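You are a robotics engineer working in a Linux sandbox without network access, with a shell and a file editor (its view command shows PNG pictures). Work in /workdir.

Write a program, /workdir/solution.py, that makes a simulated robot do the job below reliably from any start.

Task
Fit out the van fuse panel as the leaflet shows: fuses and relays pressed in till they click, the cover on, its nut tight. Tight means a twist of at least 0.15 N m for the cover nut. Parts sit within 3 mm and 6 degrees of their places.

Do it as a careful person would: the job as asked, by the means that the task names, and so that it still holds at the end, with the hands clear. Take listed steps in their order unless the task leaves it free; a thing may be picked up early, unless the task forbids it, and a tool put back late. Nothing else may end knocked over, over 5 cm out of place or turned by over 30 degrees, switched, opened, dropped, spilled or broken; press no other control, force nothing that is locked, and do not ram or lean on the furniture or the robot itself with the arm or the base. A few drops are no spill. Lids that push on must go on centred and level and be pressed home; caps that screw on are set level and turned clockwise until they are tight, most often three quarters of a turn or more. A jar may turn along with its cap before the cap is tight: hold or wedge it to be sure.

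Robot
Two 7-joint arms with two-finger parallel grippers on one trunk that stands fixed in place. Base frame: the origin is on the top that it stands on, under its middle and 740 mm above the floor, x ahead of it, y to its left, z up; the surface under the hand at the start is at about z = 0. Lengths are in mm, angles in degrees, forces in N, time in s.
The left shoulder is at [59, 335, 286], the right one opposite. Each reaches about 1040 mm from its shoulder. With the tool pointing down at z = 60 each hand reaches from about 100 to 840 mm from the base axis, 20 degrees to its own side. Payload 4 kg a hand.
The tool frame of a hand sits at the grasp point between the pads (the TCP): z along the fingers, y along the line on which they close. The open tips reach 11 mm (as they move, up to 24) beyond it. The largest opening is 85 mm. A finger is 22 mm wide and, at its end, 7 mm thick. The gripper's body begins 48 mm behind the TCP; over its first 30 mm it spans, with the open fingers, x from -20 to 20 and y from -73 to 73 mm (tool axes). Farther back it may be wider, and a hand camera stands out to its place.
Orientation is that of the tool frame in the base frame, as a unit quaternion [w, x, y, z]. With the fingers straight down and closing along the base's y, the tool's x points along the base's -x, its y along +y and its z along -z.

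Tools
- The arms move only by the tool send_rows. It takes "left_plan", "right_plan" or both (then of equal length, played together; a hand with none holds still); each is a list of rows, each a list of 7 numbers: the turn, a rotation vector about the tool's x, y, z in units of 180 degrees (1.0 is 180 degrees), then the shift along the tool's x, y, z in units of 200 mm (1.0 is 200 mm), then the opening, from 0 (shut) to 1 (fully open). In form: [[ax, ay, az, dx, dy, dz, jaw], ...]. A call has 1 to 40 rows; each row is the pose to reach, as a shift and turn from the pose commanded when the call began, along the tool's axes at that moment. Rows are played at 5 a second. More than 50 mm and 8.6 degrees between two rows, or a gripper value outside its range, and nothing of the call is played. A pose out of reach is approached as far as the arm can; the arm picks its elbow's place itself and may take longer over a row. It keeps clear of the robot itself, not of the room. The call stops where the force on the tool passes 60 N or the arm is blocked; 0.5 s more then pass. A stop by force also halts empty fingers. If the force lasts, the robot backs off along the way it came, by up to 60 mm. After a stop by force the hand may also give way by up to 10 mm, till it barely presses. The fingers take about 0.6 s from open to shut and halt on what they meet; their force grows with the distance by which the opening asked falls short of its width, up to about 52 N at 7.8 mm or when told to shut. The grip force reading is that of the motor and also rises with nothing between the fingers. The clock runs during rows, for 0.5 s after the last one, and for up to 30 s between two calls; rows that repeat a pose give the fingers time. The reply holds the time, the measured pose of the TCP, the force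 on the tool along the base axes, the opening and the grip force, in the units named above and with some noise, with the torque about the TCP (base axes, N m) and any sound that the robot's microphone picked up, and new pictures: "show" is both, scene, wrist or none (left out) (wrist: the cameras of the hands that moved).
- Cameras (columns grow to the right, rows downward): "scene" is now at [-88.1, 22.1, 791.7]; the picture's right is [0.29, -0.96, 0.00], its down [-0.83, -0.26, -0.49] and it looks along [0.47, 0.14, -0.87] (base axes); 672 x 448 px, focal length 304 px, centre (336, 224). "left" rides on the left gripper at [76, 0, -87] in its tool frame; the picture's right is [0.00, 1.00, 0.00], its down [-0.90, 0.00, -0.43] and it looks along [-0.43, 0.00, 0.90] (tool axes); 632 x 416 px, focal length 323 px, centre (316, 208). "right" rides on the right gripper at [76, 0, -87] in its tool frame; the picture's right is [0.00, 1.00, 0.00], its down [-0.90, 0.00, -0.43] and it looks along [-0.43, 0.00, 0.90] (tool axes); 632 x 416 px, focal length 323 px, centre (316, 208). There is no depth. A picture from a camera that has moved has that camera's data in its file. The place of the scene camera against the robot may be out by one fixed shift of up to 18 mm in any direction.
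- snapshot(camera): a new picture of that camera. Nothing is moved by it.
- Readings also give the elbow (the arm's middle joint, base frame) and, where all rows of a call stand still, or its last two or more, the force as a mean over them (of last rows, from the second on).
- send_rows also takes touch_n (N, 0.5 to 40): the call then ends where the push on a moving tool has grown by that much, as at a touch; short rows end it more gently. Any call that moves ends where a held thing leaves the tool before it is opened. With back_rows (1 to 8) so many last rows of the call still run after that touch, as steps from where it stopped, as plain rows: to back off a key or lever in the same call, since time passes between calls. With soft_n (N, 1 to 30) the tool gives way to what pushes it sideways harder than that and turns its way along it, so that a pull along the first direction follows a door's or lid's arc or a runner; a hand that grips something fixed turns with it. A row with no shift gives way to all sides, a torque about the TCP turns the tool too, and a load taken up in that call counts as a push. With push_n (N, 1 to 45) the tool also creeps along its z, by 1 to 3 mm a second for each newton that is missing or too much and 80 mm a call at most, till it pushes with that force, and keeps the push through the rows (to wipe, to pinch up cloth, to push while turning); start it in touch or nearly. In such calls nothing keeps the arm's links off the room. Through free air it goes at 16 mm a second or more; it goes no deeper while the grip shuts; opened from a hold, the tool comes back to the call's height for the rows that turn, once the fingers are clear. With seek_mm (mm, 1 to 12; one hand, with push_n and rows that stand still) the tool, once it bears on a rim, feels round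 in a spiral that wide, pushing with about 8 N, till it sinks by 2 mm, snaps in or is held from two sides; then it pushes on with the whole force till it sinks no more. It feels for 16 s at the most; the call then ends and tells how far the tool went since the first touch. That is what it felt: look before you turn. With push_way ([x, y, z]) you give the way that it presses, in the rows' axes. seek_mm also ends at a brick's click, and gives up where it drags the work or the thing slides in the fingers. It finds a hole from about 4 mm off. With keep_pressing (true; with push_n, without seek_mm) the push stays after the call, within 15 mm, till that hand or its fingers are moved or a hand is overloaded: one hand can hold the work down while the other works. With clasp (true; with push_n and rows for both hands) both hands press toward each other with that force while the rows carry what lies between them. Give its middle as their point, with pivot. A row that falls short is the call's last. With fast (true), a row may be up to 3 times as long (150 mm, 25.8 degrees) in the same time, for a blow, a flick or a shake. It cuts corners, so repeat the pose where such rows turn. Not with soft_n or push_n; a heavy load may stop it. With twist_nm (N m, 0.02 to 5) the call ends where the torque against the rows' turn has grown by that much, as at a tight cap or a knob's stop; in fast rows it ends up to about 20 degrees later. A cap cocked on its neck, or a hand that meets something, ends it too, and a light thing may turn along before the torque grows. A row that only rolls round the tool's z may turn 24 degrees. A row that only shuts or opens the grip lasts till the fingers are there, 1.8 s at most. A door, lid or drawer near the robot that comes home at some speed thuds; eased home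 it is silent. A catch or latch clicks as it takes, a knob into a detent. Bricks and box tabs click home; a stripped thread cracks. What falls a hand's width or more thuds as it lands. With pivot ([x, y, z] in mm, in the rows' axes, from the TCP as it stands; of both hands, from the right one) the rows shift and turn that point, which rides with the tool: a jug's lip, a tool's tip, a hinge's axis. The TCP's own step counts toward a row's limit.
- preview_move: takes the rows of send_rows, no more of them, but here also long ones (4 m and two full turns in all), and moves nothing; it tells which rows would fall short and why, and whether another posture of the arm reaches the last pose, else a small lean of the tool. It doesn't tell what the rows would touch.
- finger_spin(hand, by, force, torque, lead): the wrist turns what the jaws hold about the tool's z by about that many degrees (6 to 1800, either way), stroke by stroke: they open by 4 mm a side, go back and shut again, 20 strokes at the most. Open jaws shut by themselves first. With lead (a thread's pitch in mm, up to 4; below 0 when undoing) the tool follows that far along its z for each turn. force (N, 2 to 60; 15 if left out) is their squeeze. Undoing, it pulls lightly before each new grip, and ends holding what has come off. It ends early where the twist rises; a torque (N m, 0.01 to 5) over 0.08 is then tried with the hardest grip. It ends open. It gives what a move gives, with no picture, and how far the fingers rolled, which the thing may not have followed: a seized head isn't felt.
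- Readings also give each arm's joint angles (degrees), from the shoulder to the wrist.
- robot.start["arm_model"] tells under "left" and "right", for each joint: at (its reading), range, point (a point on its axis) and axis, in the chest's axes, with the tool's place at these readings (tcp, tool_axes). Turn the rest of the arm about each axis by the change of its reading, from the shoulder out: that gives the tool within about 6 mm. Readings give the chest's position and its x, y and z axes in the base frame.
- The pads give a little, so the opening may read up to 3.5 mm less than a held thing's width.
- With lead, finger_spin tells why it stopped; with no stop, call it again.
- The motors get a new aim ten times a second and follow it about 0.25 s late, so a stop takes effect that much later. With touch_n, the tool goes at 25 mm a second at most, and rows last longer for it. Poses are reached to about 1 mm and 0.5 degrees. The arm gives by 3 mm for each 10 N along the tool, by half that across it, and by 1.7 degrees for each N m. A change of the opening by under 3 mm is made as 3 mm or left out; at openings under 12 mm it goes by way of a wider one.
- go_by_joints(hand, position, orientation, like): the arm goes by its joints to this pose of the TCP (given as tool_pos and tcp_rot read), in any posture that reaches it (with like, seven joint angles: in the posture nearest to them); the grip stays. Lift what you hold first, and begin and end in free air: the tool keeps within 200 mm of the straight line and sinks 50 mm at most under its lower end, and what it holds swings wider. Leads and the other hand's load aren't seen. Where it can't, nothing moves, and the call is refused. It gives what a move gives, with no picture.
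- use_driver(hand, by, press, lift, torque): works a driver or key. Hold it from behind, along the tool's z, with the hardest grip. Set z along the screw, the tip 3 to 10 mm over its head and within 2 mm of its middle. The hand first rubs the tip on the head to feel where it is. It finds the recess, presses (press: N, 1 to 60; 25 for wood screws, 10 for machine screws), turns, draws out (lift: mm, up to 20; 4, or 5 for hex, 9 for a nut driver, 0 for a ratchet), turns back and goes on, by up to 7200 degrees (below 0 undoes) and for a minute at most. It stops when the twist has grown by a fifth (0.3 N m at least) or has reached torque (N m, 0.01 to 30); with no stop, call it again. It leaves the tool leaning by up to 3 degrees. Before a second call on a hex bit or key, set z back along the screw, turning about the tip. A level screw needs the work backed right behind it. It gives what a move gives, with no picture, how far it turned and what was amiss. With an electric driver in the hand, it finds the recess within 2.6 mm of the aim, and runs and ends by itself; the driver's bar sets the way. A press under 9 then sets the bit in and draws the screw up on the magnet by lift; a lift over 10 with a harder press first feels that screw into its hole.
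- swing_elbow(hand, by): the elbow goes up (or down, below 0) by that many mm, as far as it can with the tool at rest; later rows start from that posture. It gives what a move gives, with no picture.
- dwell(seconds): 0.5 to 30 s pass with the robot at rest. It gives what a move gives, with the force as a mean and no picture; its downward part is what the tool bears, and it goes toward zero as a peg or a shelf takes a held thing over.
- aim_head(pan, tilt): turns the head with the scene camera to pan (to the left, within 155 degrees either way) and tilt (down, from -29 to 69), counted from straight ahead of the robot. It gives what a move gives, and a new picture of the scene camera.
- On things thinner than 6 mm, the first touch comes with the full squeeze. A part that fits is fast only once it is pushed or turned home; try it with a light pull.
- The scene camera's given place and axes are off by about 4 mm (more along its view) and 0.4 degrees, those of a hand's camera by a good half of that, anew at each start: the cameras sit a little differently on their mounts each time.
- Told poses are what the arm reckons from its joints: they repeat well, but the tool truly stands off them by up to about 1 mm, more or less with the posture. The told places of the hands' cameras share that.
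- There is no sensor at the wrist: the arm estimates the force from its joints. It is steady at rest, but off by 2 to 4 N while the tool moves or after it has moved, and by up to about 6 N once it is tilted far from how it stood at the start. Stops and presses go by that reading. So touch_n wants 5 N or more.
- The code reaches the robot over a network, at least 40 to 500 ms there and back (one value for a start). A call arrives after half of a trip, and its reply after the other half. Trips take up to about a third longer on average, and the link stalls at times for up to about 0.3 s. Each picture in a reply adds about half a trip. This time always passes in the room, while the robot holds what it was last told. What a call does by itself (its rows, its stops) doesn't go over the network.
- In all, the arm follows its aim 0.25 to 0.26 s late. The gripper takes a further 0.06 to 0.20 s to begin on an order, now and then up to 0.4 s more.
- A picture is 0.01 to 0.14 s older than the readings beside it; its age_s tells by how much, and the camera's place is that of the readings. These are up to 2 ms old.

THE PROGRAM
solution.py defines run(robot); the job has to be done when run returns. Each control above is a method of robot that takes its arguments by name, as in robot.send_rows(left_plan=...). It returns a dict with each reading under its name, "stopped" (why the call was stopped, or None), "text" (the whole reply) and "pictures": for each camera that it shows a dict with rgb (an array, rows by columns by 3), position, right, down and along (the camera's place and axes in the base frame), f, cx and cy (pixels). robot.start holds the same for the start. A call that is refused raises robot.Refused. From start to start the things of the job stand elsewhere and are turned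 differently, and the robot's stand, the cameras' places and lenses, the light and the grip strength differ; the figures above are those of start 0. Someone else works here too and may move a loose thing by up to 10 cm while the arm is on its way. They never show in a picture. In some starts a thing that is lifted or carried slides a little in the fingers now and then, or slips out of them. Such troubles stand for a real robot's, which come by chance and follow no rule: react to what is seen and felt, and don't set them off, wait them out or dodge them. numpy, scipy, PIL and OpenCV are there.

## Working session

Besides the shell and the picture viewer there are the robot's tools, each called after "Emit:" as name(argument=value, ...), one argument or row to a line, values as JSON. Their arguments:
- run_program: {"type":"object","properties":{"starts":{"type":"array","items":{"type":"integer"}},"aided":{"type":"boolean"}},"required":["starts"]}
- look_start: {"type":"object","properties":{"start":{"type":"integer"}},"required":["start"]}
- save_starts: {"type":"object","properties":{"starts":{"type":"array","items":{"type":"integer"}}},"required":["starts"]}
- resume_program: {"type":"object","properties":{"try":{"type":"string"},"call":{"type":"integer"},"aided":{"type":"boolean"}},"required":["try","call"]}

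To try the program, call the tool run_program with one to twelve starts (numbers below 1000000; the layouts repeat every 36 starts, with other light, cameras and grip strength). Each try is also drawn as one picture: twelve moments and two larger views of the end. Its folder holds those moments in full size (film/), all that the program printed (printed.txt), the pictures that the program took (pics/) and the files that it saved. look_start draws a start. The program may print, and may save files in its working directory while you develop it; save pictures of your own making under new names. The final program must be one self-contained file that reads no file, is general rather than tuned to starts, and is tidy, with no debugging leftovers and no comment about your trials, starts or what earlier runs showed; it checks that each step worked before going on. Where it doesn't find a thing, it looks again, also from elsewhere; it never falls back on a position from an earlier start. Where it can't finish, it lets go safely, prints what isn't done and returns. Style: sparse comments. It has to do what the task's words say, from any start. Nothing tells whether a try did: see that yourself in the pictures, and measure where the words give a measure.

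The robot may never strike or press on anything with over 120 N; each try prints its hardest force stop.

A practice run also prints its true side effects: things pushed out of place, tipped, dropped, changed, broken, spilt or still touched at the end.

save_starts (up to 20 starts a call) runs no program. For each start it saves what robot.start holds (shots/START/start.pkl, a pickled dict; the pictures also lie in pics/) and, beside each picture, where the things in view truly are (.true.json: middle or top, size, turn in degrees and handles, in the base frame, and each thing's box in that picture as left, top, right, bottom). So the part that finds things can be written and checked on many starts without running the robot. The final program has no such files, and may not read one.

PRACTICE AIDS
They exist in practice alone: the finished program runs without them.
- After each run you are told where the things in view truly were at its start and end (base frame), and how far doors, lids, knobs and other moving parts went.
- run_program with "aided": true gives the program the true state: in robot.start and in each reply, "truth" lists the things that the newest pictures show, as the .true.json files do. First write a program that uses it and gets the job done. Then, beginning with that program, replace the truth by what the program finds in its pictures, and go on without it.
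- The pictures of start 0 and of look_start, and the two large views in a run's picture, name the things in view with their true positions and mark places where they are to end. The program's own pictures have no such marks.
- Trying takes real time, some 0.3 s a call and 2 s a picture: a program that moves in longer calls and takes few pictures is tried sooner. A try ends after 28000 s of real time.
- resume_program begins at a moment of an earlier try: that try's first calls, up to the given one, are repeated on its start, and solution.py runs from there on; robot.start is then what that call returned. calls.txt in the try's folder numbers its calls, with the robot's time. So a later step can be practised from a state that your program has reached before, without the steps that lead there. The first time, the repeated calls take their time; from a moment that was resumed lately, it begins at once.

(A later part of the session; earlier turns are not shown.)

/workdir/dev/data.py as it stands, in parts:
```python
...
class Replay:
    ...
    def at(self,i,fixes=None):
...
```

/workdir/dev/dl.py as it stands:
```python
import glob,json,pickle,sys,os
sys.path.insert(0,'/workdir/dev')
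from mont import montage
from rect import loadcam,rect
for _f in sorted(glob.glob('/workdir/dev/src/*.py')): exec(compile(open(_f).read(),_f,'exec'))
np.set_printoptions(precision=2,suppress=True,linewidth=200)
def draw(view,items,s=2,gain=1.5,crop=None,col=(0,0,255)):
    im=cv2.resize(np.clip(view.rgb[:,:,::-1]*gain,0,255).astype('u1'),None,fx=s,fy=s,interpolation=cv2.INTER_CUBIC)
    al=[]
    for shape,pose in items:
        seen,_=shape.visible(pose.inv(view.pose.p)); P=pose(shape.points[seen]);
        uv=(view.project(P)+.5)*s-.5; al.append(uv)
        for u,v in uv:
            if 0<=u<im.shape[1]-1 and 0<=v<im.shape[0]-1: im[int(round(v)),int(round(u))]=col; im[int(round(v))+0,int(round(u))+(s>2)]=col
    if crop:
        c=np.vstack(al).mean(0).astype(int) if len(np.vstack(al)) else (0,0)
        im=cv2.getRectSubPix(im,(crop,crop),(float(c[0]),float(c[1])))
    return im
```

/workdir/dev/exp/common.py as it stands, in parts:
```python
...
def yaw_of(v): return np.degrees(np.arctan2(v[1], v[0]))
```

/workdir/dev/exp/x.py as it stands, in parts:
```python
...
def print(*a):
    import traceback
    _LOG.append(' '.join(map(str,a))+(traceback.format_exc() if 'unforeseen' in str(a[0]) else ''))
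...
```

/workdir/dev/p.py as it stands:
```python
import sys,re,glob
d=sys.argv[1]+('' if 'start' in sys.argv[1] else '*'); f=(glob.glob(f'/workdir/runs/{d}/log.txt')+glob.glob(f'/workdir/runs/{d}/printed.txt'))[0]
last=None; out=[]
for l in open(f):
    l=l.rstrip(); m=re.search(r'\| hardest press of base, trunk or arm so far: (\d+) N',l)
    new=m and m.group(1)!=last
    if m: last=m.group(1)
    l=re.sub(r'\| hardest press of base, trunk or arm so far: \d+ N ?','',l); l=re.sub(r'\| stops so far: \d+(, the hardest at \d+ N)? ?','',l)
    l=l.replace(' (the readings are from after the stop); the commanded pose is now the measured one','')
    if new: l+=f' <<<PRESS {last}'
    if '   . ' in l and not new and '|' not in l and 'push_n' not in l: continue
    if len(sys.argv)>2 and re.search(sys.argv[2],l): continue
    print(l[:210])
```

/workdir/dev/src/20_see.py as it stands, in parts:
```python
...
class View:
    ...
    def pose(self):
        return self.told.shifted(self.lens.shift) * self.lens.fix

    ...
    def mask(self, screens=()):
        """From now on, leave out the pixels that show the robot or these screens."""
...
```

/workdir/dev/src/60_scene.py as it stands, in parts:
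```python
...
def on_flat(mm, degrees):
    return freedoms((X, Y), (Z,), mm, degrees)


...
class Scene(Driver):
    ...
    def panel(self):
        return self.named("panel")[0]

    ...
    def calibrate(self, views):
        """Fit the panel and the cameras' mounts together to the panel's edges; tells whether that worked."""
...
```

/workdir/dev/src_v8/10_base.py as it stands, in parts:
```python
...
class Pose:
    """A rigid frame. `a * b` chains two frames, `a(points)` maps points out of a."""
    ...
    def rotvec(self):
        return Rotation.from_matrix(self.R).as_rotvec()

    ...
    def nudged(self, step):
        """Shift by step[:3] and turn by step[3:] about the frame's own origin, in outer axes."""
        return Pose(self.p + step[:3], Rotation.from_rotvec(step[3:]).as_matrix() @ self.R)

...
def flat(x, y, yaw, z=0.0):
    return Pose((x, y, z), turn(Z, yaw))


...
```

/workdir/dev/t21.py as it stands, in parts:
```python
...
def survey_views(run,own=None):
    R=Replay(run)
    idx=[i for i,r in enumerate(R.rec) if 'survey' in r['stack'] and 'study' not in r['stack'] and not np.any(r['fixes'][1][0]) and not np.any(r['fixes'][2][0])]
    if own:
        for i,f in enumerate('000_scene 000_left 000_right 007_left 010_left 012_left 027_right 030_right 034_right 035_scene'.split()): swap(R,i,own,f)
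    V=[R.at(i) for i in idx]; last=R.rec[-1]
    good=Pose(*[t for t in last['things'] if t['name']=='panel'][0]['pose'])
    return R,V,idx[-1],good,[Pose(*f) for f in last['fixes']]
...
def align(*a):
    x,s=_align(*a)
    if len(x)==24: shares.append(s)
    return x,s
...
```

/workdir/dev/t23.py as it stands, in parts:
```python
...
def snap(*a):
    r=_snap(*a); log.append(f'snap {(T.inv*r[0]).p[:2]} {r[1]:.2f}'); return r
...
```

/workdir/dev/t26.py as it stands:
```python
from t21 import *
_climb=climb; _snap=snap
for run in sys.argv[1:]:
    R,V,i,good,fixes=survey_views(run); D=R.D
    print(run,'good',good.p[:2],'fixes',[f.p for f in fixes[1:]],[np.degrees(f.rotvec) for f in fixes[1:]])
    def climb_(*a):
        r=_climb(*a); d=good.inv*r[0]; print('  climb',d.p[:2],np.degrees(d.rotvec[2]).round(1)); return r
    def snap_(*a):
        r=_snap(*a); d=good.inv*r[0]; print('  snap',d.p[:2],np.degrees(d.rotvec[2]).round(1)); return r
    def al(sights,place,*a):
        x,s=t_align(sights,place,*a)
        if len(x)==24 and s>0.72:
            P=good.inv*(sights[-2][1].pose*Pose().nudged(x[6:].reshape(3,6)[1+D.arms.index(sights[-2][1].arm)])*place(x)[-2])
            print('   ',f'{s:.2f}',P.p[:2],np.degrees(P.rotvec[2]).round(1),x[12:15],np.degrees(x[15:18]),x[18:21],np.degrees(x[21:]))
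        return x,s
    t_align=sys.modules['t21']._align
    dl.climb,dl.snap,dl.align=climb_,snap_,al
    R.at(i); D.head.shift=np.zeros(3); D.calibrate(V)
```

```bash
cd /workdir/dev; export OMP_NUM_THREADS=1 OPENBLAS_NUM_THREADS=1; python3 t26.py 044_start21 | cut -c1-150; python3 p.py 044_start21 'zzz' | grep -E 'panel_in|fix|d \[' | head -22 | cut -c1-150; for r in 043_start76 043_start80 043_start85 043_start87 043_start88 043_start89 044_start12 044_start18 040_start24 040_start27 040_start30 040_start10; do python3 p.py $r zzz | grep -E ' fix ' | tail -2 | sed -E 's/.*fix//' | tr '\n' ' '; echo; done
```

```text
044_start21 good [314.26 252.11] fixes [array([-4.52,  3.91, -2.03]), array([-1.77, -3.27,  2.96])] [array([0.77, 0.3 , 0.36]), array([-0.58,  0.15,  
  climb [3.55 1.43] 0.5
  snap [-0.16 -0.58] 0.3
    0.75 [ 0.03 -0.01] 0.0 [-4.59  3.88 -2.1 ] [0.77 0.31 0.36] [-1.74 -3.25  2.95] [-0.58  0.14  0.22]
    0.75 [ 0.16 -0.13] 0.0 [-4.84  4.01 -2.27] [0.8  0.33 0.37] [-1.55 -2.99  2.8 ] [-0.53  0.12  0.15]
    0.75 [ 0.19 -0.06] 0.0 [-4.67  3.88 -2.28] [0.77 0.31 0.36] [-1.65 -3.1   2.82] [-0.55  0.13  0.16]
    0.75 [ 0.21 -0.01] 0.0 [-4.52  3.77 -2.3 ] [0.75 0.29 0.35] [-1.74 -3.2   2.85] [-0.57  0.13  0.18]
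    0.73 [0.28 1.26] -0.3 [-1.22  0.35 -2.96] [-0.04 -0.21  0.24] [0.91 4.18 6.71] [ 0.72 -0.25  0.32]
    0.75 [0.26 0.13] -0.0 [-4.15  3.45 -2.32] [0.67 0.24 0.32] [-1.95 -3.45  2.89] [-0.61  0.15  0.21]
    0.75 [ 0.21 -0.01] 0.0 [-4.55  3.76 -2.29] [0.74 0.3  0.35] [-1.73 -3.21  2.85] [-0.57  0.13  0.17]
    0.75 [0.24 0.08] -0.0 [-4.29  3.58 -2.3 ] [0.7  0.26 0.33] [-1.87 -3.35  2.88] [-0.6   0.14  0.2 ]
    0.78 [0.27 1.29] -0.2 [-1.2   0.23 -2.98] [-0.06 -0.21  0.24] [-1.64  6.78  6.46] [ 1.17 -0.02  0.37]
    0.76 [ 0.17 -0.03] -0.0 [-4.4   3.84 -2.23] [0.77 0.26 0.35] [-1.73 -3.2   2.89] [-0.55  0.12  0.22]
  climb [16.25 -3.69] -0.2
    0.81 [ 4.68 -1.27] 0.0 [ 0.11 -0.16 -0.06] [-0.04 -0.02  0.01] [-0.04 -1.09  0.09] [-0.24 -0.01 -0.02]
[27 95s]        cover [341.29 103.16   0.  ] up [0. 0. 1.] sharp 0.81 fit 0.87 studied True d [0.29 2.16 0.  ] yaw 0.6
[27 95s]    fix [ 5.09  3.92 -6.15] [ 0.   -0.22 -0.64]
[27 95s]    fix [-4.52  3.91 -2.03] [0.77 0.3  0.36]
[27 95s]    fix [-1.77 -3.27  2.96] [-0.58  0.15  0.24]
[27 95s]        leaflet [617.26  10.21   0.  ] up [0. 0. 1.] sharp 0.18 fit 0.75 d [-8.74 -7.79  0.  ] yaw 1.6
[27 95s]        fuse holder [538.87 528.57   0.  ] up [0. 0. 1.] sharp 0.77 fit 0.58 d [1.87 5.57 0.  ] yaw 0.3
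[27 95s]        relay holder [107.77  92.53   0.  ] up [0. 0. 1.] sharp 0.74 fit 0.68 d [1.77 0.53 0.  ] yaw -0.1
[27 95s]        cover [341.29 103.16   0.  ] up [0. 0. 1.] sharp 0.81 fit 0.87 d [0.29 2.16 0.  ] yaw 0.6
[27 95s]        blue fuse [551.75 305.42   4.45] up [1. 0. 0.] sharp 0.77 fit 0.94 d [1.59 3.21 0.  ] yaw -1.5
[27 95s]        yellow fuse [278.79 414.65   4.45] up [1. 0. 0.] sharp 1.02 fit 0.86 d [0.31 3.8  0.  ] yaw 0.8
[27 95s]        yellow fuse [464.84 266.36   4.45] up [1. 0. 0.] sharp 0.94 fit 0.93 d [0.49 3.36 0.  ] yaw 0.2
[27 95s]        nut [518.96 370.72   7.  ] up [0. 0. 1.] sharp 0.77 fit 1.00 d [1.96 4.72 0.  ] yaw 28.7
[27 95s]        relay [153.41 305.17  14.  ] up [1. 0. 0.] sharp 0.85 fit 0.95 d [-0.01  0.49  0.  ] yaw -0.7
[27 95s]        orange fuse [612.98 701.15   4.45] up [1. 0. 0.] sharp 0.71 fit 0.93 d [-2.6   0.33  0.  ] yaw 0.8
[27 95s]        red fuse [418.64 539.35   4.45] up [1. 0. 0.] sharp 0.69 fit 0.60 d [-2.36  9.26  0.  ] yaw -9.2
[27 95s]        relay [  0.87 125.47  14.  ] up [1. 0. 0.] sharp 0.65 fit 0.60 d [2.1  2.02 0.  ] yaw -99.9
[27 95s]        green fuse [680.64 534.78   4.45] up [1. 0. 0.] sharp 0.65 fit 0.60 d [-5.46  2.03  0.  ] yaw 0.9
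[29 97s] grasp cover right cost 0 tilt 0 open 70 sharp 0.94 fit 0.82 up [0. 0. 1.] [341.3  101.67   0.  ] d [0.3  0.67 0.  ] yaw 0.6
[46 129s]        cover [385.23  67.66   0.  ] up [ 0. -0.  1.] sharp 0.85 fit 0.98 studied True d [1.23 2.66 0.  ] yaw 0.1
[50 144s] grasp cover right cost 0 tilt 0 open 70 sharp 0.85 fit 0.98 up [ 0. -0.  1.] [385.23  67.66   0.  ] d [1.23 2.66 0.  ] yaw 0.1
[57 156s] panel_in [0. 0. 0.] 0.0
[66 180s] grasp nut right cost 22 tilt 30 open 39 sharp 1.61 fit 0.86 up [0. 0. 1.] [515.73 368.83   7.  ] d [-1.27  2.83  0.  ] yaw -59.9
 [-0.42  2.5  -3.19] [ 0.47  0.5  -0.  ]  [0.28 0.83 2.96] [-0.24  0.01 -0.19] 
 [ 0.54  3.27 -1.78] [0.27 0.08 0.05]  [ 1.09 -0.28 -0.87] [ 0.06 -0.22 -0.06] 
 [ 2.81 -2.56 -3.02] [-0.31 -0.27 -0.43]  [-0.77  3.12 -3.73] [ 0.31  0.09 -0.11] 
 [-0.6   0.25  0.19] [ 0.32 -0.23 -0.23]  [-1.15 -0.51  1.43] [-0.06 -0.11  0.23] 
 [-2.15  1.55 -1.39] [0.36 0.06 0.53]  [-0.56 -0.42  0.07] [-0.25 -0.33  0.24] 
 [-1.08 -1.73 -1.18] [0.02 0.17 0.4 ]  [ 1.86  3.44 -0.97] [ 0.1   0.02 -0.16] 
 [ 1.07 -0.34  0.14] [0.1  0.03 0.07]  [ 0.59 -0.89  2.32] [-0.19  0.01 -0.08] 
 [ 0.09  0.   -1.25] [-0.15 -0.03 -0.14]  [-1.79  1.04 -7.08] [-0.16  0.05  0.01] 
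 [ 0.63  1.31 -1.03] [ 0.2   0.39 -0.22]  [-0.35 -3.38 -1.75] [-0.16 -0.18  0.01] 
 [-0.65 -0.73 -0.95] [-0.09 -0.03  0.1 ]  [-1.57  0.58  2.11] [0.05 0.25 0.03] 
 [-0.85 -1.31  0.83] [-0.26 -0.13  0.12]  [0.01 1.49 2.22] [0.18 0.48 0.13] 
 [ 4.47 -2.   -3.55] [-0.39 -0.72 -0.11]  [-1.    0.92 -2.77] [ 0.02  0.14 -0.21] 
```

```bash
cd /workdir/dev; export OMP_NUM_THREADS=1 OPENBLAS_NUM_THREADS=1; cat > t27.py <<'EOF'
from t21 import *
R,V,i,good,fixes=survey_views(sys.argv[1]); D=R.D
R.at(i); D.head.shift=np.zeros(3); D.calibrate(V)
print(D.panel.pose.p,yaw_of(D.panel.pose.R[:,0]),[(a.lens.fix.p,np.degrees(a.lens.fix.rotvec)) for a in D.arms])
ims=[]
for k,v in enumerate(V):
    s0=t_s=snap([v],PANEL.outline,D.panel.pose,on_flat(.01,.01),(2,))[1]
    p,s=snap([v],PANEL.outline,D.panel.pose,on_flat(4,1),(8,6,4,3,2,2)); d=D.panel.pose.inv*p
    print(k,v.arm and v.arm.name,v.n,f'share {s0:.2f} free {s:.2f}',d.p[:2],np.degrees(d.rotvec[2]).round(2),'age',R.rec[k]['pic'].get('age_s'))
    if v.arm and k>2: ims.append(draw(v,[(PANEL.outline,D.panel.pose)],s=1))
cv2.imwrite('/workdir/view/a.png',np.vstack([np.hstack(ims[:3]),np.hstack(ims[3:6])]))
EOF
python3 t27.py 044_start21
```

```text
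[315.02 250.99  -0.01] -134.94977620241792 [(array([-1.1 ,  0.08, -3.04]), array([-0.1 , -0.23,  0.24])), (array([-1.68,  5.69,  6.55]), array([ 0.92, -0.03,  0.35]))]
0 None 0 share 0.90 free 0.90 [0.03 0.04] -0.05 age 0.037
1 left 0 share 0.97 free 0.97 [-0.2   0.01] 0.04 age 0.027
2 right 0 share 0.88 free 0.89 [-0.17  0.03] -0.18 age 0.046
3 left 4 share 0.93 free 0.90 [ 0.13 -0.1 ] 0.0 age 0.04
4 left 6 share 0.94 free 0.94 [ 0.1  -0.24] 0.06 age 0.035
5 left 8 share 0.98 free 0.98 [-0.14  0.02] -0.05 age 0.05
6 right 19 share 0.74 free 0.79 [2.04 0.1 ] 0.06 age 0.036
7 right 21 share 0.29 free 0.40 [-1.13  0.77] 0.11 age 0.034
8 right 24 share 0.78 free 0.86 [-3.11  0.01] 0.08 age 0.031
9 None 25 share 0.89 free 0.89 [-0.11 -0.19] 0.1 age 0.028
```

View /workdir/view/a.png

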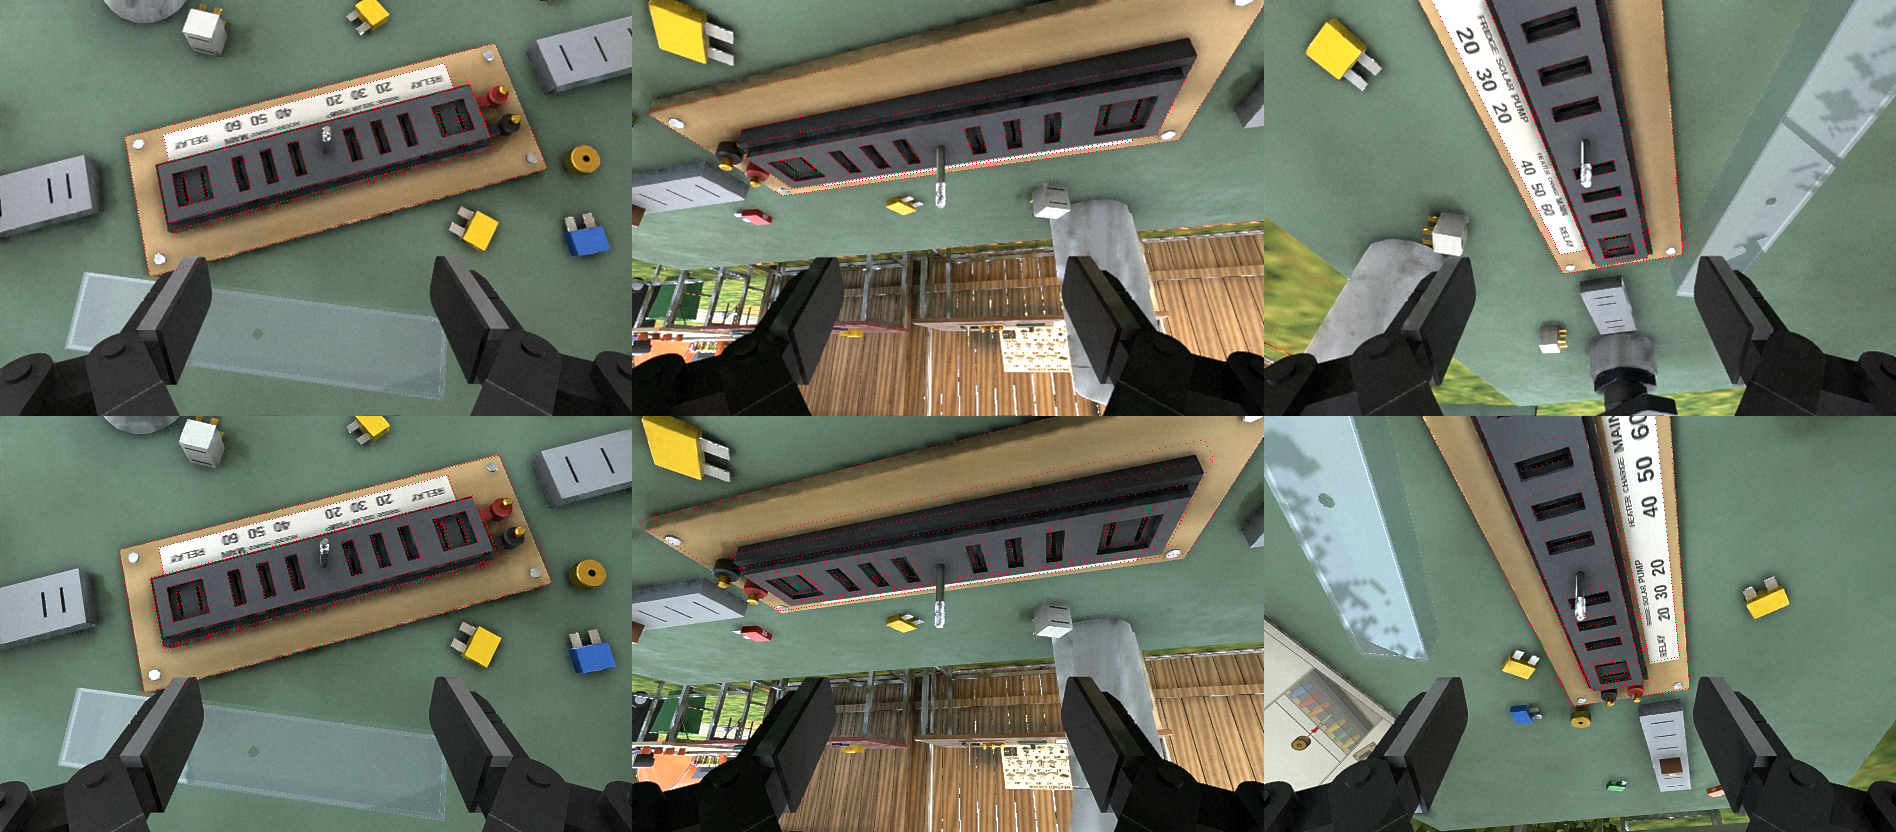

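```bash
cd /workdir/dev; export OMP_NUM_THREADS=1 OPENBLAS_NUM_THREADS=1; cat > t28.py <<'EOF'
from t21 import *
R,V,i,good,fixes=survey_views(sys.argv[1]); D=R.D
R.at(i); P=flat(315.02,250.99,-134.95)
for v in V: v.mask()
rng=np.random.default_rng(0); sp=np.array([3, 3, 5, 0.006, 0.006, 0.006])
for arm in D.arms:
    W=[v for v in V if v.arm is arm]; out=[]; t=time.process_time()
    for k in range(40):
        b=rng.normal(size=6)*sp*bool(k)
        x,s=align([(PANEL.outline,v) for v in W],lambda x:[(v.pose*Pose().nudged(b+x)).inv*P for v in W],sp,(10,8,6,4,3,2,2))
        out.append((s,b+x))
    print(arm.name,'from zero %.2f'%out[0][0],np.sort([o[0] for o in out]).round(2),time.process_time()-t)
    s,x=max(out,key=lambda o:o[0]); print(s,x[:3],np.degrees(x[3:]))
EOF
python3 t28.py 044_start21
```

```text
left from zero 0.95 [0.35 0.39 0.48 0.49 0.5  0.5  0.51 0.69 0.7  0.8  0.92 0.94 0.94 0.94 0.94 0.94 0.94 0.95 0.95 0.95 0.95 0.95 0.95 0.95 0.95 0.95 0.95 0.95 0.95 0.95 0.95 0.95 0.95 0.95 0.95 0.95 0.95 0.95 0.95
 0.95] 4.407547244
0.9467857791671476 [-1.2   0.23 -2.95] [-0.07 -0.21  0.26]
right from zero 0.61 [0.36 0.38 0.42 0.42 0.43 0.43 0.43 0.44 0.45 0.46 0.46 0.47 0.56 0.58 0.58 0.59 0.59 0.59 0.59 0.59 0.59 0.59 0.59 0.59 0.59 0.61 0.61 0.61 0.61 0.62 0.62 0.62 0.62 0.64 0.65 0.65 0.65 0.65 0.65
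 0.65] 4.723580944000001
0.6548329560080107 [-1.67  5.41  6.53] [ 0.88 -0.02  0.33]
```

```bash
cd /workdir/dev; ls; wc -l src/*; cat src/60_scene.py
```

```text
a.txt
a1.txt
a2.txt
acc.npy
c1.py
c10.py
c11.py
c12.py
c13.py
c14.py
c15.py
c16.py
c17.py
c18.py
c19.py
c2.py
c20.py
c21.py
c22.py
c23.py
c24.py
c25.py
c26.py
c27.py
c28.py
c29.py
c3.py
c4.py
c5.py
c6.py
c7.py
c8.py
c9.py
data.py
dl.py
e.py
ed.py
exp
final_v1.py
fix3.pkl
fix3b.pkl
g1.py
g2.pkl
g2.py
g3.py
g4.py
g5.py
g6.py
gauges.pkl
m1.py
m2.py
m3.py
m4.py
m5.py
m6.py
mk.sh
mkx.sh
mock.py
mockA.txt
mockB.txt
mont.py
o1.txt
o2.txt
p.py
q.sh
rect.py
sheet.py
show.py
src
src_v1
src_v2
src_v3
src_v4
src_v5
src_v6
src_v7
src_v8
swings_all.pkl
t1.py
t10.py
t11.py
t12.py
t13.py
t14.py
t15.py
t16.py
t17.py
t2.py
t20.py
t21.py
t22.py
t23.py
t24.py
t25.py
t26.py
t27.py
t28.py
t3.py
t4.py
t5.py
t6.py
t7.py
t8.py
t9.py
trim.py
x1.py
x2.py
x3.py
x4.py
x5.py
x6.py
xlib.py
   167 src/10_base.py
   356 src/20_see.py
   169 src/30_models.py
   205 src/40_room.py
   151 src/50_drive.py
   398 src/60_scene.py
   227 src/70_reach.py
   503 src/80_job.py
  2176 total


SMALL = {"relay": (RELAY, "grey"), "red fuse": (FUSE, "red"), "orange fuse": (FUSE, "orange"),
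         "blue fuse": (FUSE, "blue"), "green fuse": (FUSE, "green"), "yellow fuse": (FUSE, "yellow"),
         "nut": (NUT, "yellow")}
# Model, and the paint and height at which its middle shows.
LARGE = {"panel": (PANEL, "dark", BLOCK_TOP), "leaflet": (LEAFLET, "paper", 190),
         "fuse holder": (FUSE_HOLDER, "light", 16), "relay holder": (RELAY_HOLDER, "light", 16),
         "cover": (COVER, "clear", 36)}
CELL = 20
CELLS = grid(np.arange(-500, 1101, CELL), np.arange(-1100, 1101, CELL), [0.0])
CELL_ROWS = len(np.unique(CELLS[:, 0]))
QUARTER_TURNS = Rotation.create_group("O").as_matrix()


def on_flat(mm, degrees):
    return freedoms((X, Y), (Z,), mm, degrees)


def any_way(mm, degrees):
    return freedoms((X, Y, Z), (X, Y, Z), mm, degrees)


def find_table(views):
    """Points on the table top, from the sight lines that come down steeply."""
    votes = sum(sample(view.paint("table", 1), view.project(CELLS)) * view.sees(CELLS)
                * (unit(view.pose.p - CELLS)[:, 2] > 0.5) for view in views)
    patches = ndimage.label(ndimage.binary_opening(votes.reshape(CELL_ROWS, -1) > 0.5, np.ones((3, 3))))[0]
    large = np.flatnonzero(np.bincount(patches.ravel())[1:] > 40) + 1
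    return CELLS[np.isin(patches.ravel(), large), :2]


def find_large(views, name, cells):
    model, paint, height = LARGE[name]
    spots = cells + height * Z
    shown = sum(sample(view.paint(paint, 1), view.project(spots)) * view.sees(spots) for view in views) > 0.1
    if not shown.any():
        return None
    seeds = cells[shown][::1 + shown.sum() // 160]
    if model is LEAFLET:
        coarse = cells[~(cells % (2 * CELL)).any(1)]
        seeds = coarse[norm(coarse[:, None] - seeds).min(1) < 150]
    turns = np.array(model.rests[0])
    p, R = np.repeat(seeds, len(turns), 0), np.tile(turns, (len(seeds), 1, 1))
    views = [view for view in views if view.sees(spots[shown]).any()]
    votes = sum(view.agreement(model.coat, None, p, R)[0] for view in views)
    fits = []
    for _ in range(4):
        best = votes.argmax()
        fits.append(climb(views, model.coat, None, Pose(p[best], R[best]), on_flat(25, 6)))
        votes[(norm(p - p[best]) < 60) & (R[:, :, 0] @ R[best, :, 0] > 0.7)] = -np.inf
    pose, votes, area = climb(views, model.coat, None, max(fits, key=lambda fit: fit[1])[0], on_flat(8, 2))
    shown = np.any([view.sees(pose(model.coat.points[model.coat.own])) for view in views], 0).mean()
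    sharp = max(view.clarity(model, pose) for view in views)
    thing = Thing(name, model, pose, sharp, (shown > 0.5) * votes / max(area, 1))
    if model not in (PANEL, LEAFLET):
        trim(views, thing)
    return thing


def slide(views, outline, pose, ways):
    """Shift a slab lengthwise till its ends lie on edges, then snap it."""
    shifts = np.outer(np.arange(-60, 60, 0.7), pose.R[:, 0])
    scores = np.mean([view.trace(outline, pose, shifts) for view in views], 0) - 0.002 * norm(shifts)
    return snap(views, outline, pose.shifted(shifts[scores.argmax()]), ways)


def trim(views, thing):
    """Put a slab onto its edges in the close pictures, first its sides and then its ends, if they show well."""
    outline, views = thing.model.outline, [view for view in views if view.clarity(thing.model, thing.pose) > 0.3]
    if views:
        pose, share = slide(views, outline, snap(views, outline, thing.pose, on_flat(2, 0.7))[0], on_flat(1, 0.5))
        if share > 0.6:
            thing.pose, thing.sure = pose, True


def find_fallen(views, point):
    """The cover near the point, where it may lie any way up and on other things."""
    coat, outline, fits = FALLEN_COVER.coat, FALLEN_COVER.outline, []
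    seeds = grid(*[np.arange(-140, 141, 20)] * 2, (28, 58)) + point * (1, 1, 0)
    seeds = seeds[sum(sample(view.paint("veiled", 4), view.project(seeds)) for view in views) > -0.5]
    for turns in np.array(FALLEN_COVER.rests) if len(seeds) else ():
        R = np.tile(turns, (len(seeds), 1, 1))
        p = np.repeat(seeds, len(turns), 0) - R @ COVER.body.middle
        votes = sum(view.agreement(coat, None, p, R)[0] for view in views)
        for _ in range(4):
            best = votes.argmax()
            rough = Pose(p[best], R[best])
            for mm, degrees in ((15, 6), (10, 5), (6, 4)):
                rough, merit, area = climb(views, coat, None, rough, any_way(mm, degrees))
            for pose in (rough * rolled(degrees) for degrees in (0, -12, 12)):
                for _ in range(2):
                    pose = snap(views, outline, pose, any_way(3, 3), (7, 5, 4, 3), 0.6)[0]
                    pose, share = slide(views, outline, pose, any_way(1.5, 1.5))
                points = pose(outline.points)
                shown = np.mean([view.sees(points) for view in views])
                if merit > 0.3 * area and points[:, 2].min() > -6 and shown > 0.5:
                    fits.append((share, pose))
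            votes[(norm(p - p[best]) < 25) & (R[:, :, 0] @ R[best, :, 0] > 0.99)] = -np.inf
    share, pose = max(fits, key=lambda fit: fit[0], default=(0, Pose()))
    pose = lay_down(views, FALLEN_COVER, pose)
    pose = max(pose, pose * rolled(180),
               key=lambda way: snap(views, COVER_HOLE, way, on_flat(0.7, 0), (3, 2))[1] + 0.05 * way.R[2, 2])
    return Thing("cover", COVER, pose, max(view.clarity(COVER, pose) for view in views), share)


def find_resting(view, name, uv):
    """The best pose for a small part that shows at uv and rests on the table, and its merit."""
    model, colour = SMALL[name]
    starts = []
    for turns, odds in zip(model.rests, (1, 0.8, 0.8, 0.8) if view.scale(view.on_plane(uv, 0)) > 0.6 else (1,)):
        heights = model.corners @ turns[0][2]
        z = -heights.min()
        spots = [view.on_plane(uv, z + rise) * (1, 1, 0) + z * Z for rise in (0, heights.max())]
        p, R = np.repeat(spots, len(turns), 0), np.tile(turns, (2, 1, 1))
        votes = view.agreement(model.coat, colour, p, R)[0]
        for _ in range(2 if odds == 1 else 1):
            best = votes.argmax()
            starts.append((votes[best], odds, Pose(p[best], R[best])))
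            votes[np.einsum("nij,ij->n", R, R[best]) > 2.3] = -np.inf
    least, fits = 0.7 * max(start[0] for start in starts), []
    for votes, odds, pose in starts:
        if votes >= least or odds == 1:
            pose, votes, area = climb([view], model.coat, colour, pose, on_flat(3, 9), 6)
            share = 0.6
            if view.scale(pose.p) > 0.7:
                pose, share = snap([view], model.outline, pose, on_flat(1.5, 4))
            thing = Thing(name, model, pose, view.clarity(model, pose), share * (votes > 0.3 * area))
            thing.sure = thing.sharp > 0.6 and share > (0.8 if model is RELAY else 0.66)
            fits.append((thing, votes * odds * (0.3 + share)))
    return max(fits, key=lambda fit: fit[1])


def find_lying(views, name, point, likely=()):
    """The pose, however it is turned, in which a small part near the point explains the pictures best."""
    model, colour = SMALL[name]

    def refine(pose):
        pose, share = snap(views, model.outline, pose, any_way(1.5, 4), slack=0.6)
        votes, area = np.sum([v.agreement(model.coat, colour, pose.p[None], pose.R[None]) for v in views], 0)[:, 0]
        share *= pose(model.corners)[:, 2].min() > -5
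        return votes * (0.1 + share), pose, share * (votes > 0.3 * area)

    spots = grid(*[np.arange(-40, 41, 4)] * 2, np.arange(4, 70, 4)) + point * (1, 1, 0)
    shown = np.mean([sample(view.paint(colour, 4 * view.scale(point)), view.project(spots)) for view in views], 0)
    seeds = spots[np.argsort(0.006 * norm(spots - point) - shown)[:60]]
    p, R = np.tile(seeds, (50, 1)), Rotation.random(3000, random_state=0).as_matrix()
    fits = [refine(pose) for pose in likely]
    for _ in range(2):
        votes = sum(view.agreement(model.coat, colour, p, R)[0] for view in views)
        for _ in range(7):
            best = votes.argmax()
            fits.append(refine(climb(views, model.coat, colour, Pose(p[best], R[best]), any_way(3, 9))[0]))
            votes[np.einsum("nij,ij->n", R, R[best]) > 2.5] = -np.inf
        _, pose, share = max(fits, key=lambda fit: fit[0])
        p, R = np.tile(pose.p, (24, 1)), pose.R @ QUARTER_TURNS
    pose = lay_down(views, model, pose)
    return Thing(name, model, pose, max(view.clarity(model, pose) for view in views), share)


def lay_down(views, model, pose):
    """The pose at rest on the table, if the given one comes near to that."""
    ups = [sign * turns[0][2] for turns in model.rests for sign in (1, -1)]
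    ups += [unit(pose.R[2] * (1, 1, 0))] * (model is NUT)
    up = max(ups, key=lambda up: up @ pose.R[2])
    height = 12.2 if model is NUT and abs(up[2]) < 0.5 else -(model.corners @ up).min()
    resting = Pose((*pose.p[:2], height), Rotation.align_vectors([Z], [pose.R @ up])[0].as_matrix() @ pose.R)
    if np.less(resting.apart(pose), (4.5, 20 if model is NUT else 8)).all():
        return snap(views, model.outline, resting, on_flat(1.5, 4), slack=0.6)[0]
    return pose


def find_held(view, model, grip):
    """The grip by which a thing lies in the hand: the one reckoned, unless the picture shows that it slid or swung."""
    reckoned, closing, fits = view.tool * grip, view.tool.R[:, 1], []
    shifts = np.outer(np.linspace(-10, 10, 51), unit(np.cross(closing, reckoned.p - view.pose.p)))
    view.open[:] = 1
    for angle in (0, *range(4, 41, 2), *range(-4, -41, -2)):
        pose = reckoned.nudged(np.r_[0, 0, 0, np.radians(angle) * closing])
        scores = view.trace(model.outline, pose, shifts) - 0.012 * norm(shifts)
        scores -= 0.005 * abs(angle) + 0.06 * bool(angle)
        fits.append((scores.max(), pose.shifted(shifts[scores.argmax()])))
    score, pose = max(fits, key=lambda fit: fit[0])
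    return view.tool.inv * pose if score > 0.45 and max(pose.apart(reckoned)) > 2.2 else grip


def blobs(view, paint, height):
    """Where patches of a paint, of about a small part's size, show: in the picture and at that height."""
    _, _, stats, middles = cv2.connectedComponentsWithStats(np.uint8(view.paint(paint) > 0))
    points = view.on_plane(middles, height)
    areas = stats[:, 4] / view.scale(points) ** 2
    good = (areas > (200 if paint == "light" else 110)) & (areas < 2600) & (stats[:, 4] > 9)
    return list(zip(middles[good], points[good]))


class Scene(Driver):
    """Finds the things and keeps track of them.

    `seen` is how sharply each cell of the table has been seen. `guesses` are names and places where a part may lie
    oddly, `refuted` those where a close look showed none. The cover counts as `tumbled` once it may lie any way up.
    """

    def __init__(self, robot):
        super().__init__(robot)
        self.table, self.cells, self.seen, self.guesses, self.refuted = None, None, None, [], []
        self.tumbled = False

    def named(self, name):
        """The things of that name that are not yet fitted, the surest first."""
        return sorted((t for t in self.things if t.name == name and not t.fitted), key=lambda t: -t.sharp * t.fit)

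    @property
    def panel(self):
        return self.named("panel")[0]

    def loose(self, thing):
        return not thing.fitted and all(arm.held is not thing for arm in self.arms)

    def screens(self, names, grow):
        """What hides the table: the things of these names, and all that are held or fitted."""
        return [thing.screen(grow) for thing in self.things if thing.name in names or not self.loose(thing)]

    def plausible(self, name, point):
        return self.inset(point) > 0 and all(n != name or norm((p - point)[:2]) > 25 for n, p in self.refuted)

    def inset(self, points):
        """How far inside the table's edge the points are."""
        inward = unit((np.roll(self.table, -1, 0) - self.table)[:, ::-1] * (-1, 1))
        return ((np.asarray(points)[..., None, :2] - self.table) * inward).sum(-1).min(-1)

    def lay_out(self, views, known=()):
        """Find the table, which also takes in the arms' feet and the known points."""
        for view in views:
            view.mask()
        feet = [arm.foot[0].p[:2] + 70 * BALL[:, :2] for arm in self.arms]
        self.table = cv2.convexHull(np.vstack([*feet, *known, find_table(views)]).astype(np.float32))[:, 0]
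        self.cells = CELLS[self.inset(CELLS) > 0]
        self.seen = np.zeros(len(self.cells))

    def fence(self):
        """Mark the table's edge behind the panel and wall the table in, to keep the arms out of what is beyond."""
        panel = self.panel.pose
        corners = panel.inv(np.pad(self.table, ((0, 0), (0, 1))))
        self.back = panel * Pose(corners[:, 1].max() * Y)
        self.walls = [(panel * Pose(((corners @ way).max() + out) * way), (1200, 1200, high) - 1100 * np.abs(way), 0)
                      for way, out, high in ((X, 270, 420), (-X, 270, 420), (-Y, 270, 420), (Y, 230, 900))]
        # A hand that stands out there might be caught in something: it stays at rest.
        self.free = [arm for arm in self.arms if self.back.inv(arm.pose.p)[1] < 50] or self.arms

    def chart(self, views, names, least=0.38):
        """Find these large things afresh."""
        for name in names:
            for view in views:
                view.mask(self.screens(list(LARGE)[:list(LARGE).index(name)], 6))
            found = find_large(views, name, self.cells)
            if not found or found.fit < least:
                continue
            if name == "cover" and not found.sure:
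                known = [norm(cover.pose.p - found.pose.p) for cover in self.named(name)]
                if found.fit < 0.65 or min(known, default=0) > 150:
                    self.guesses.append((name, found.pose.p))
                    continue
            self.things = [thing for thing in self.things if thing.name != name] + [found]

    def calibrate(self, views):
        """Fit the panel and the cameras' mounts together to the panel's edges; tells whether that worked."""
        near, far = [view for view in views if view.arm], [view for view in views if not view.arm]
        if not near:
            return False
        for view in views:
            view.mask()
        lenses = [self.head] + [arm.lens for arm in self.arms]
        spread = [3, 3, 0.03, 0.001, 0.001, 0.02, 6, 6, 10, 0.007, 0.007, 0.007] + [3, 3, 5, 0.006, 0.006, 0.006] * 2

        def adjust(views, panel, begin=0):
            def place(x):
                steps = dict(zip(lenses, begin + x[6:].reshape(3, 6)))
                return [(view.pose * Pose().nudged(steps[view.lens])).inv * panel.nudged(x[:6]) for view in views]

            x, share = align([(PANEL.outline, view) for view in views], place, spread, (10, 8, 6, 4, 3, 2, 2))
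            return share, panel.nudged(x[:6]), begin + x[6:].reshape(3, 6)

        panel = climb(near, PANEL.coat, None, self.panel.pose, on_flat(10, 2))[0]
        panel, fits = snap(near, PANEL.outline, panel, on_flat(4, 1), (8, 6, 4, 3))[0], []
        # The edges also fit fairly well where they lie on their neighbours, so the fit is begun from many places.
        for xs, ys in ((range(-21, 22, 7), [0]), ((-3, 3), range(-6, 7, 3)), ((-48, -24, -12, 0, 12, 24, 48), [0])):
            fits += [adjust(near, panel * Pose(shift)) for shift in grid(xs, ys, [0])]
            _, panel, steps = max(fits, key=lambda fit: fit[0])
        self.head.shift += panel.p - climb(far, PANEL.coat, None, panel, freedoms((X, Y), (), 10, 0))[0].p
        share, panel, steps = adjust(views, panel, steps)
        if share < 0.45:
            return False
        self.panel.pose = panel
        for lens, step in zip(lenses, steps):
            lens.fix = lens.fix * Pose().nudged(step)
        return True

    def notice(self, view):
        """Bring what is known up to date with a picture."""
        for thing in self.things:
            thing.sure = False
        self.notice_large(view)
        loose = [thing for thing in self.things if thing.name in SMALL and self.loose(thing)]
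        self.things = [thing for thing in self.things if thing not in loose]
        view.mask(self.screens(LARGE, 3))
        shown = view.sees(self.cells + 5 * Z)
        known = [thing for thing in loose if not self.gone(view, thing)]
        found = self.spot(view, self.screens(LARGE, 3) + [thing.screen(3) for thing in known if thing.studied])
        room = self.room()
        for thing in found:
            thing.sure &= room.gap(thing.pose(thing.model.corners)).min() > 8  # else it may lean on something
        kept = []
        for thing in sorted(found + known, key=lambda thing: -min(thing.sharp, 0.7) - thing.studied):
            if all(norm(thing.pose.p - k.pose.p) > 14 + 16 * (thing.name == k.name and (k in found) != (thing in found))
                   for k in kept):
                kept.append(thing)
        self.guess(view, kept)
        shown |= view.sees(self.cells + 20 * Z) & (room.gap(self.cells + 6 * Z) < 0)
        self.seen = np.maximum(self.seen, view.scale(self.cells) * shown)
        self.things += kept

    def notice_large(self, view):
        self.chart([view], [name for name in list(LARGE)[1:4] if not self.named(name)], 0.55)
        view.mask(self.screens(("panel", "leaflet"), 3))
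        for holder in self.named("fuse holder") + self.named("relay holder"):
            trim([view], holder)
        if all(self.loose(thing) for thing in self.things if thing.name == "cover"):
            view.mask(self.screens(list(LARGE)[:4], 3))
            for cover in self.named("cover"):
                top = cover.pose(COVER.coat.points[COVER.coat.own & (COVER.coat.normals[:, 2] > 0)])
                if view.scale(cover.pose.p) > 0.6 and (sample(view.paint("bare"), view.project(top)) > 0).mean() > 0.6:
                    self.things.remove(cover)
            if not (self.tumbled and any(cover.studied for cover in self.named("cover"))):
                self.chart([view], ["cover"], 0.55)

    @staticmethod
    def gone(view, thing):
        votes, area = view.agreement(thing.model.coat, SMALL[thing.name][1], thing.pose.p[None], thing.pose.R[None])
        return view.clarity(thing.model, thing.pose) >= min(0.9 * thing.sharp, 0.7) and votes < 0.1 * area

    def spot(self, view, screens):
        """The small parts that a picture shows on the table."""
        found = []
        view.mask(screens)
        for paint in ("light", "red", "orange", "blue", "green", "yellow"):
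            names = [name for name, (_, colour) in SMALL.items() if colour == paint.replace("light", "grey")]
            for _ in range(2):
                things = [max((find_resting(view, name, uv) for name in names), key=lambda fit: fit[1])[0]
                          for uv, point in blobs(view, paint, 10) if self.inset(point) > 0]
                things = [thing for thing in things if thing.fit and thing.sharp > 0.08
                          and (thing.sure or self.plausible(thing.name, thing.pose.p))]
                if not things:
                    break
                found += things
                view.mask(screens + [thing.screen(1.5) for thing in found])
        return found

    def guess(self, view, known):
        """Note the patches of colour that nothing known accounts for."""
        screens = self.screens(("leaflet",), 4) + [thing.screen(4) for thing in known]
        screens += [(holder.pose, [SPARE_FUSE], 8) for holder in self.named("fuse holder")]
        view.mask(screens + [(self.panel.pose, [LABEL], 4)] + self.screens(list(LARGE)[2:], 4))
        self.guesses += [("relay", point) for _, point in blobs(view, "light", 25)]
        view.mask(screens)
        self.guesses += [(name, point) for name, (model, colour) in SMALL.items()
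                         for _, point in blobs(view, "yellow" if model is RELAY else colour, 20)]

    def measure(self, views, name, point):
        """Fit a thing of that name near the point to several pictures; gives it in a list, if it is there."""
        if name == "cover":
            return self.measure_cover(views, point)
        for view in views:
            view.mask(self.screens((), 1))
        slots = {FUSE: FUSE_SLOTS, RELAY: RELAY_SLOTS}.get(SMALL[name][0], ())
        standing = [self.panel.pose * Pose(p) for p in grid(slots, [0], range(42, 55, 3))]
        resting = [find_resting(view, name, view.project(point + 6 * Z))[0].pose for view in views]
        thing = find_lying(views, name, point, [pose for pose in standing + resting if norm((pose.p - point)[:2]) < 50])
        if thing.fit < 0.58 or self.inset(thing.pose.p) < 0:
            return []
        self.things = [thing] + [t for t in self.things if t.name not in SMALL or not self.loose(t)
                                 or norm(t.pose.p - thing.pose.p) > (25 if t.name == name else 10)]
        return [thing]

    def measure_cover(self, views, point):
        self.chart(views, ["cover"])
        if self.tumbled:
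            for view in views:
                view.mask(self.screens(list(LARGE)[1:4], 3) + [(self.panel.pose, [LABEL], 1)])
            fallen = find_fallen(views, point)
            if fallen.fit > 0.52:
                self.things = [thing for thing in self.things if thing.name != "cover"] + [fallen]
        return [cover for cover in self.named("cover") if norm((cover.pose.p - point)[:2]) < 70]

    def panel_in(self, view):
        """The panel's pose as this picture shows it."""
        view.mask([thing.screen(2) for thing in self.things if thing.name != "panel"])
        pose, share = snap([view], PANEL.outline, self.panel.pose, on_flat(1, 0.2))
        return pose if share > 0.3 else self.panel.pose
```

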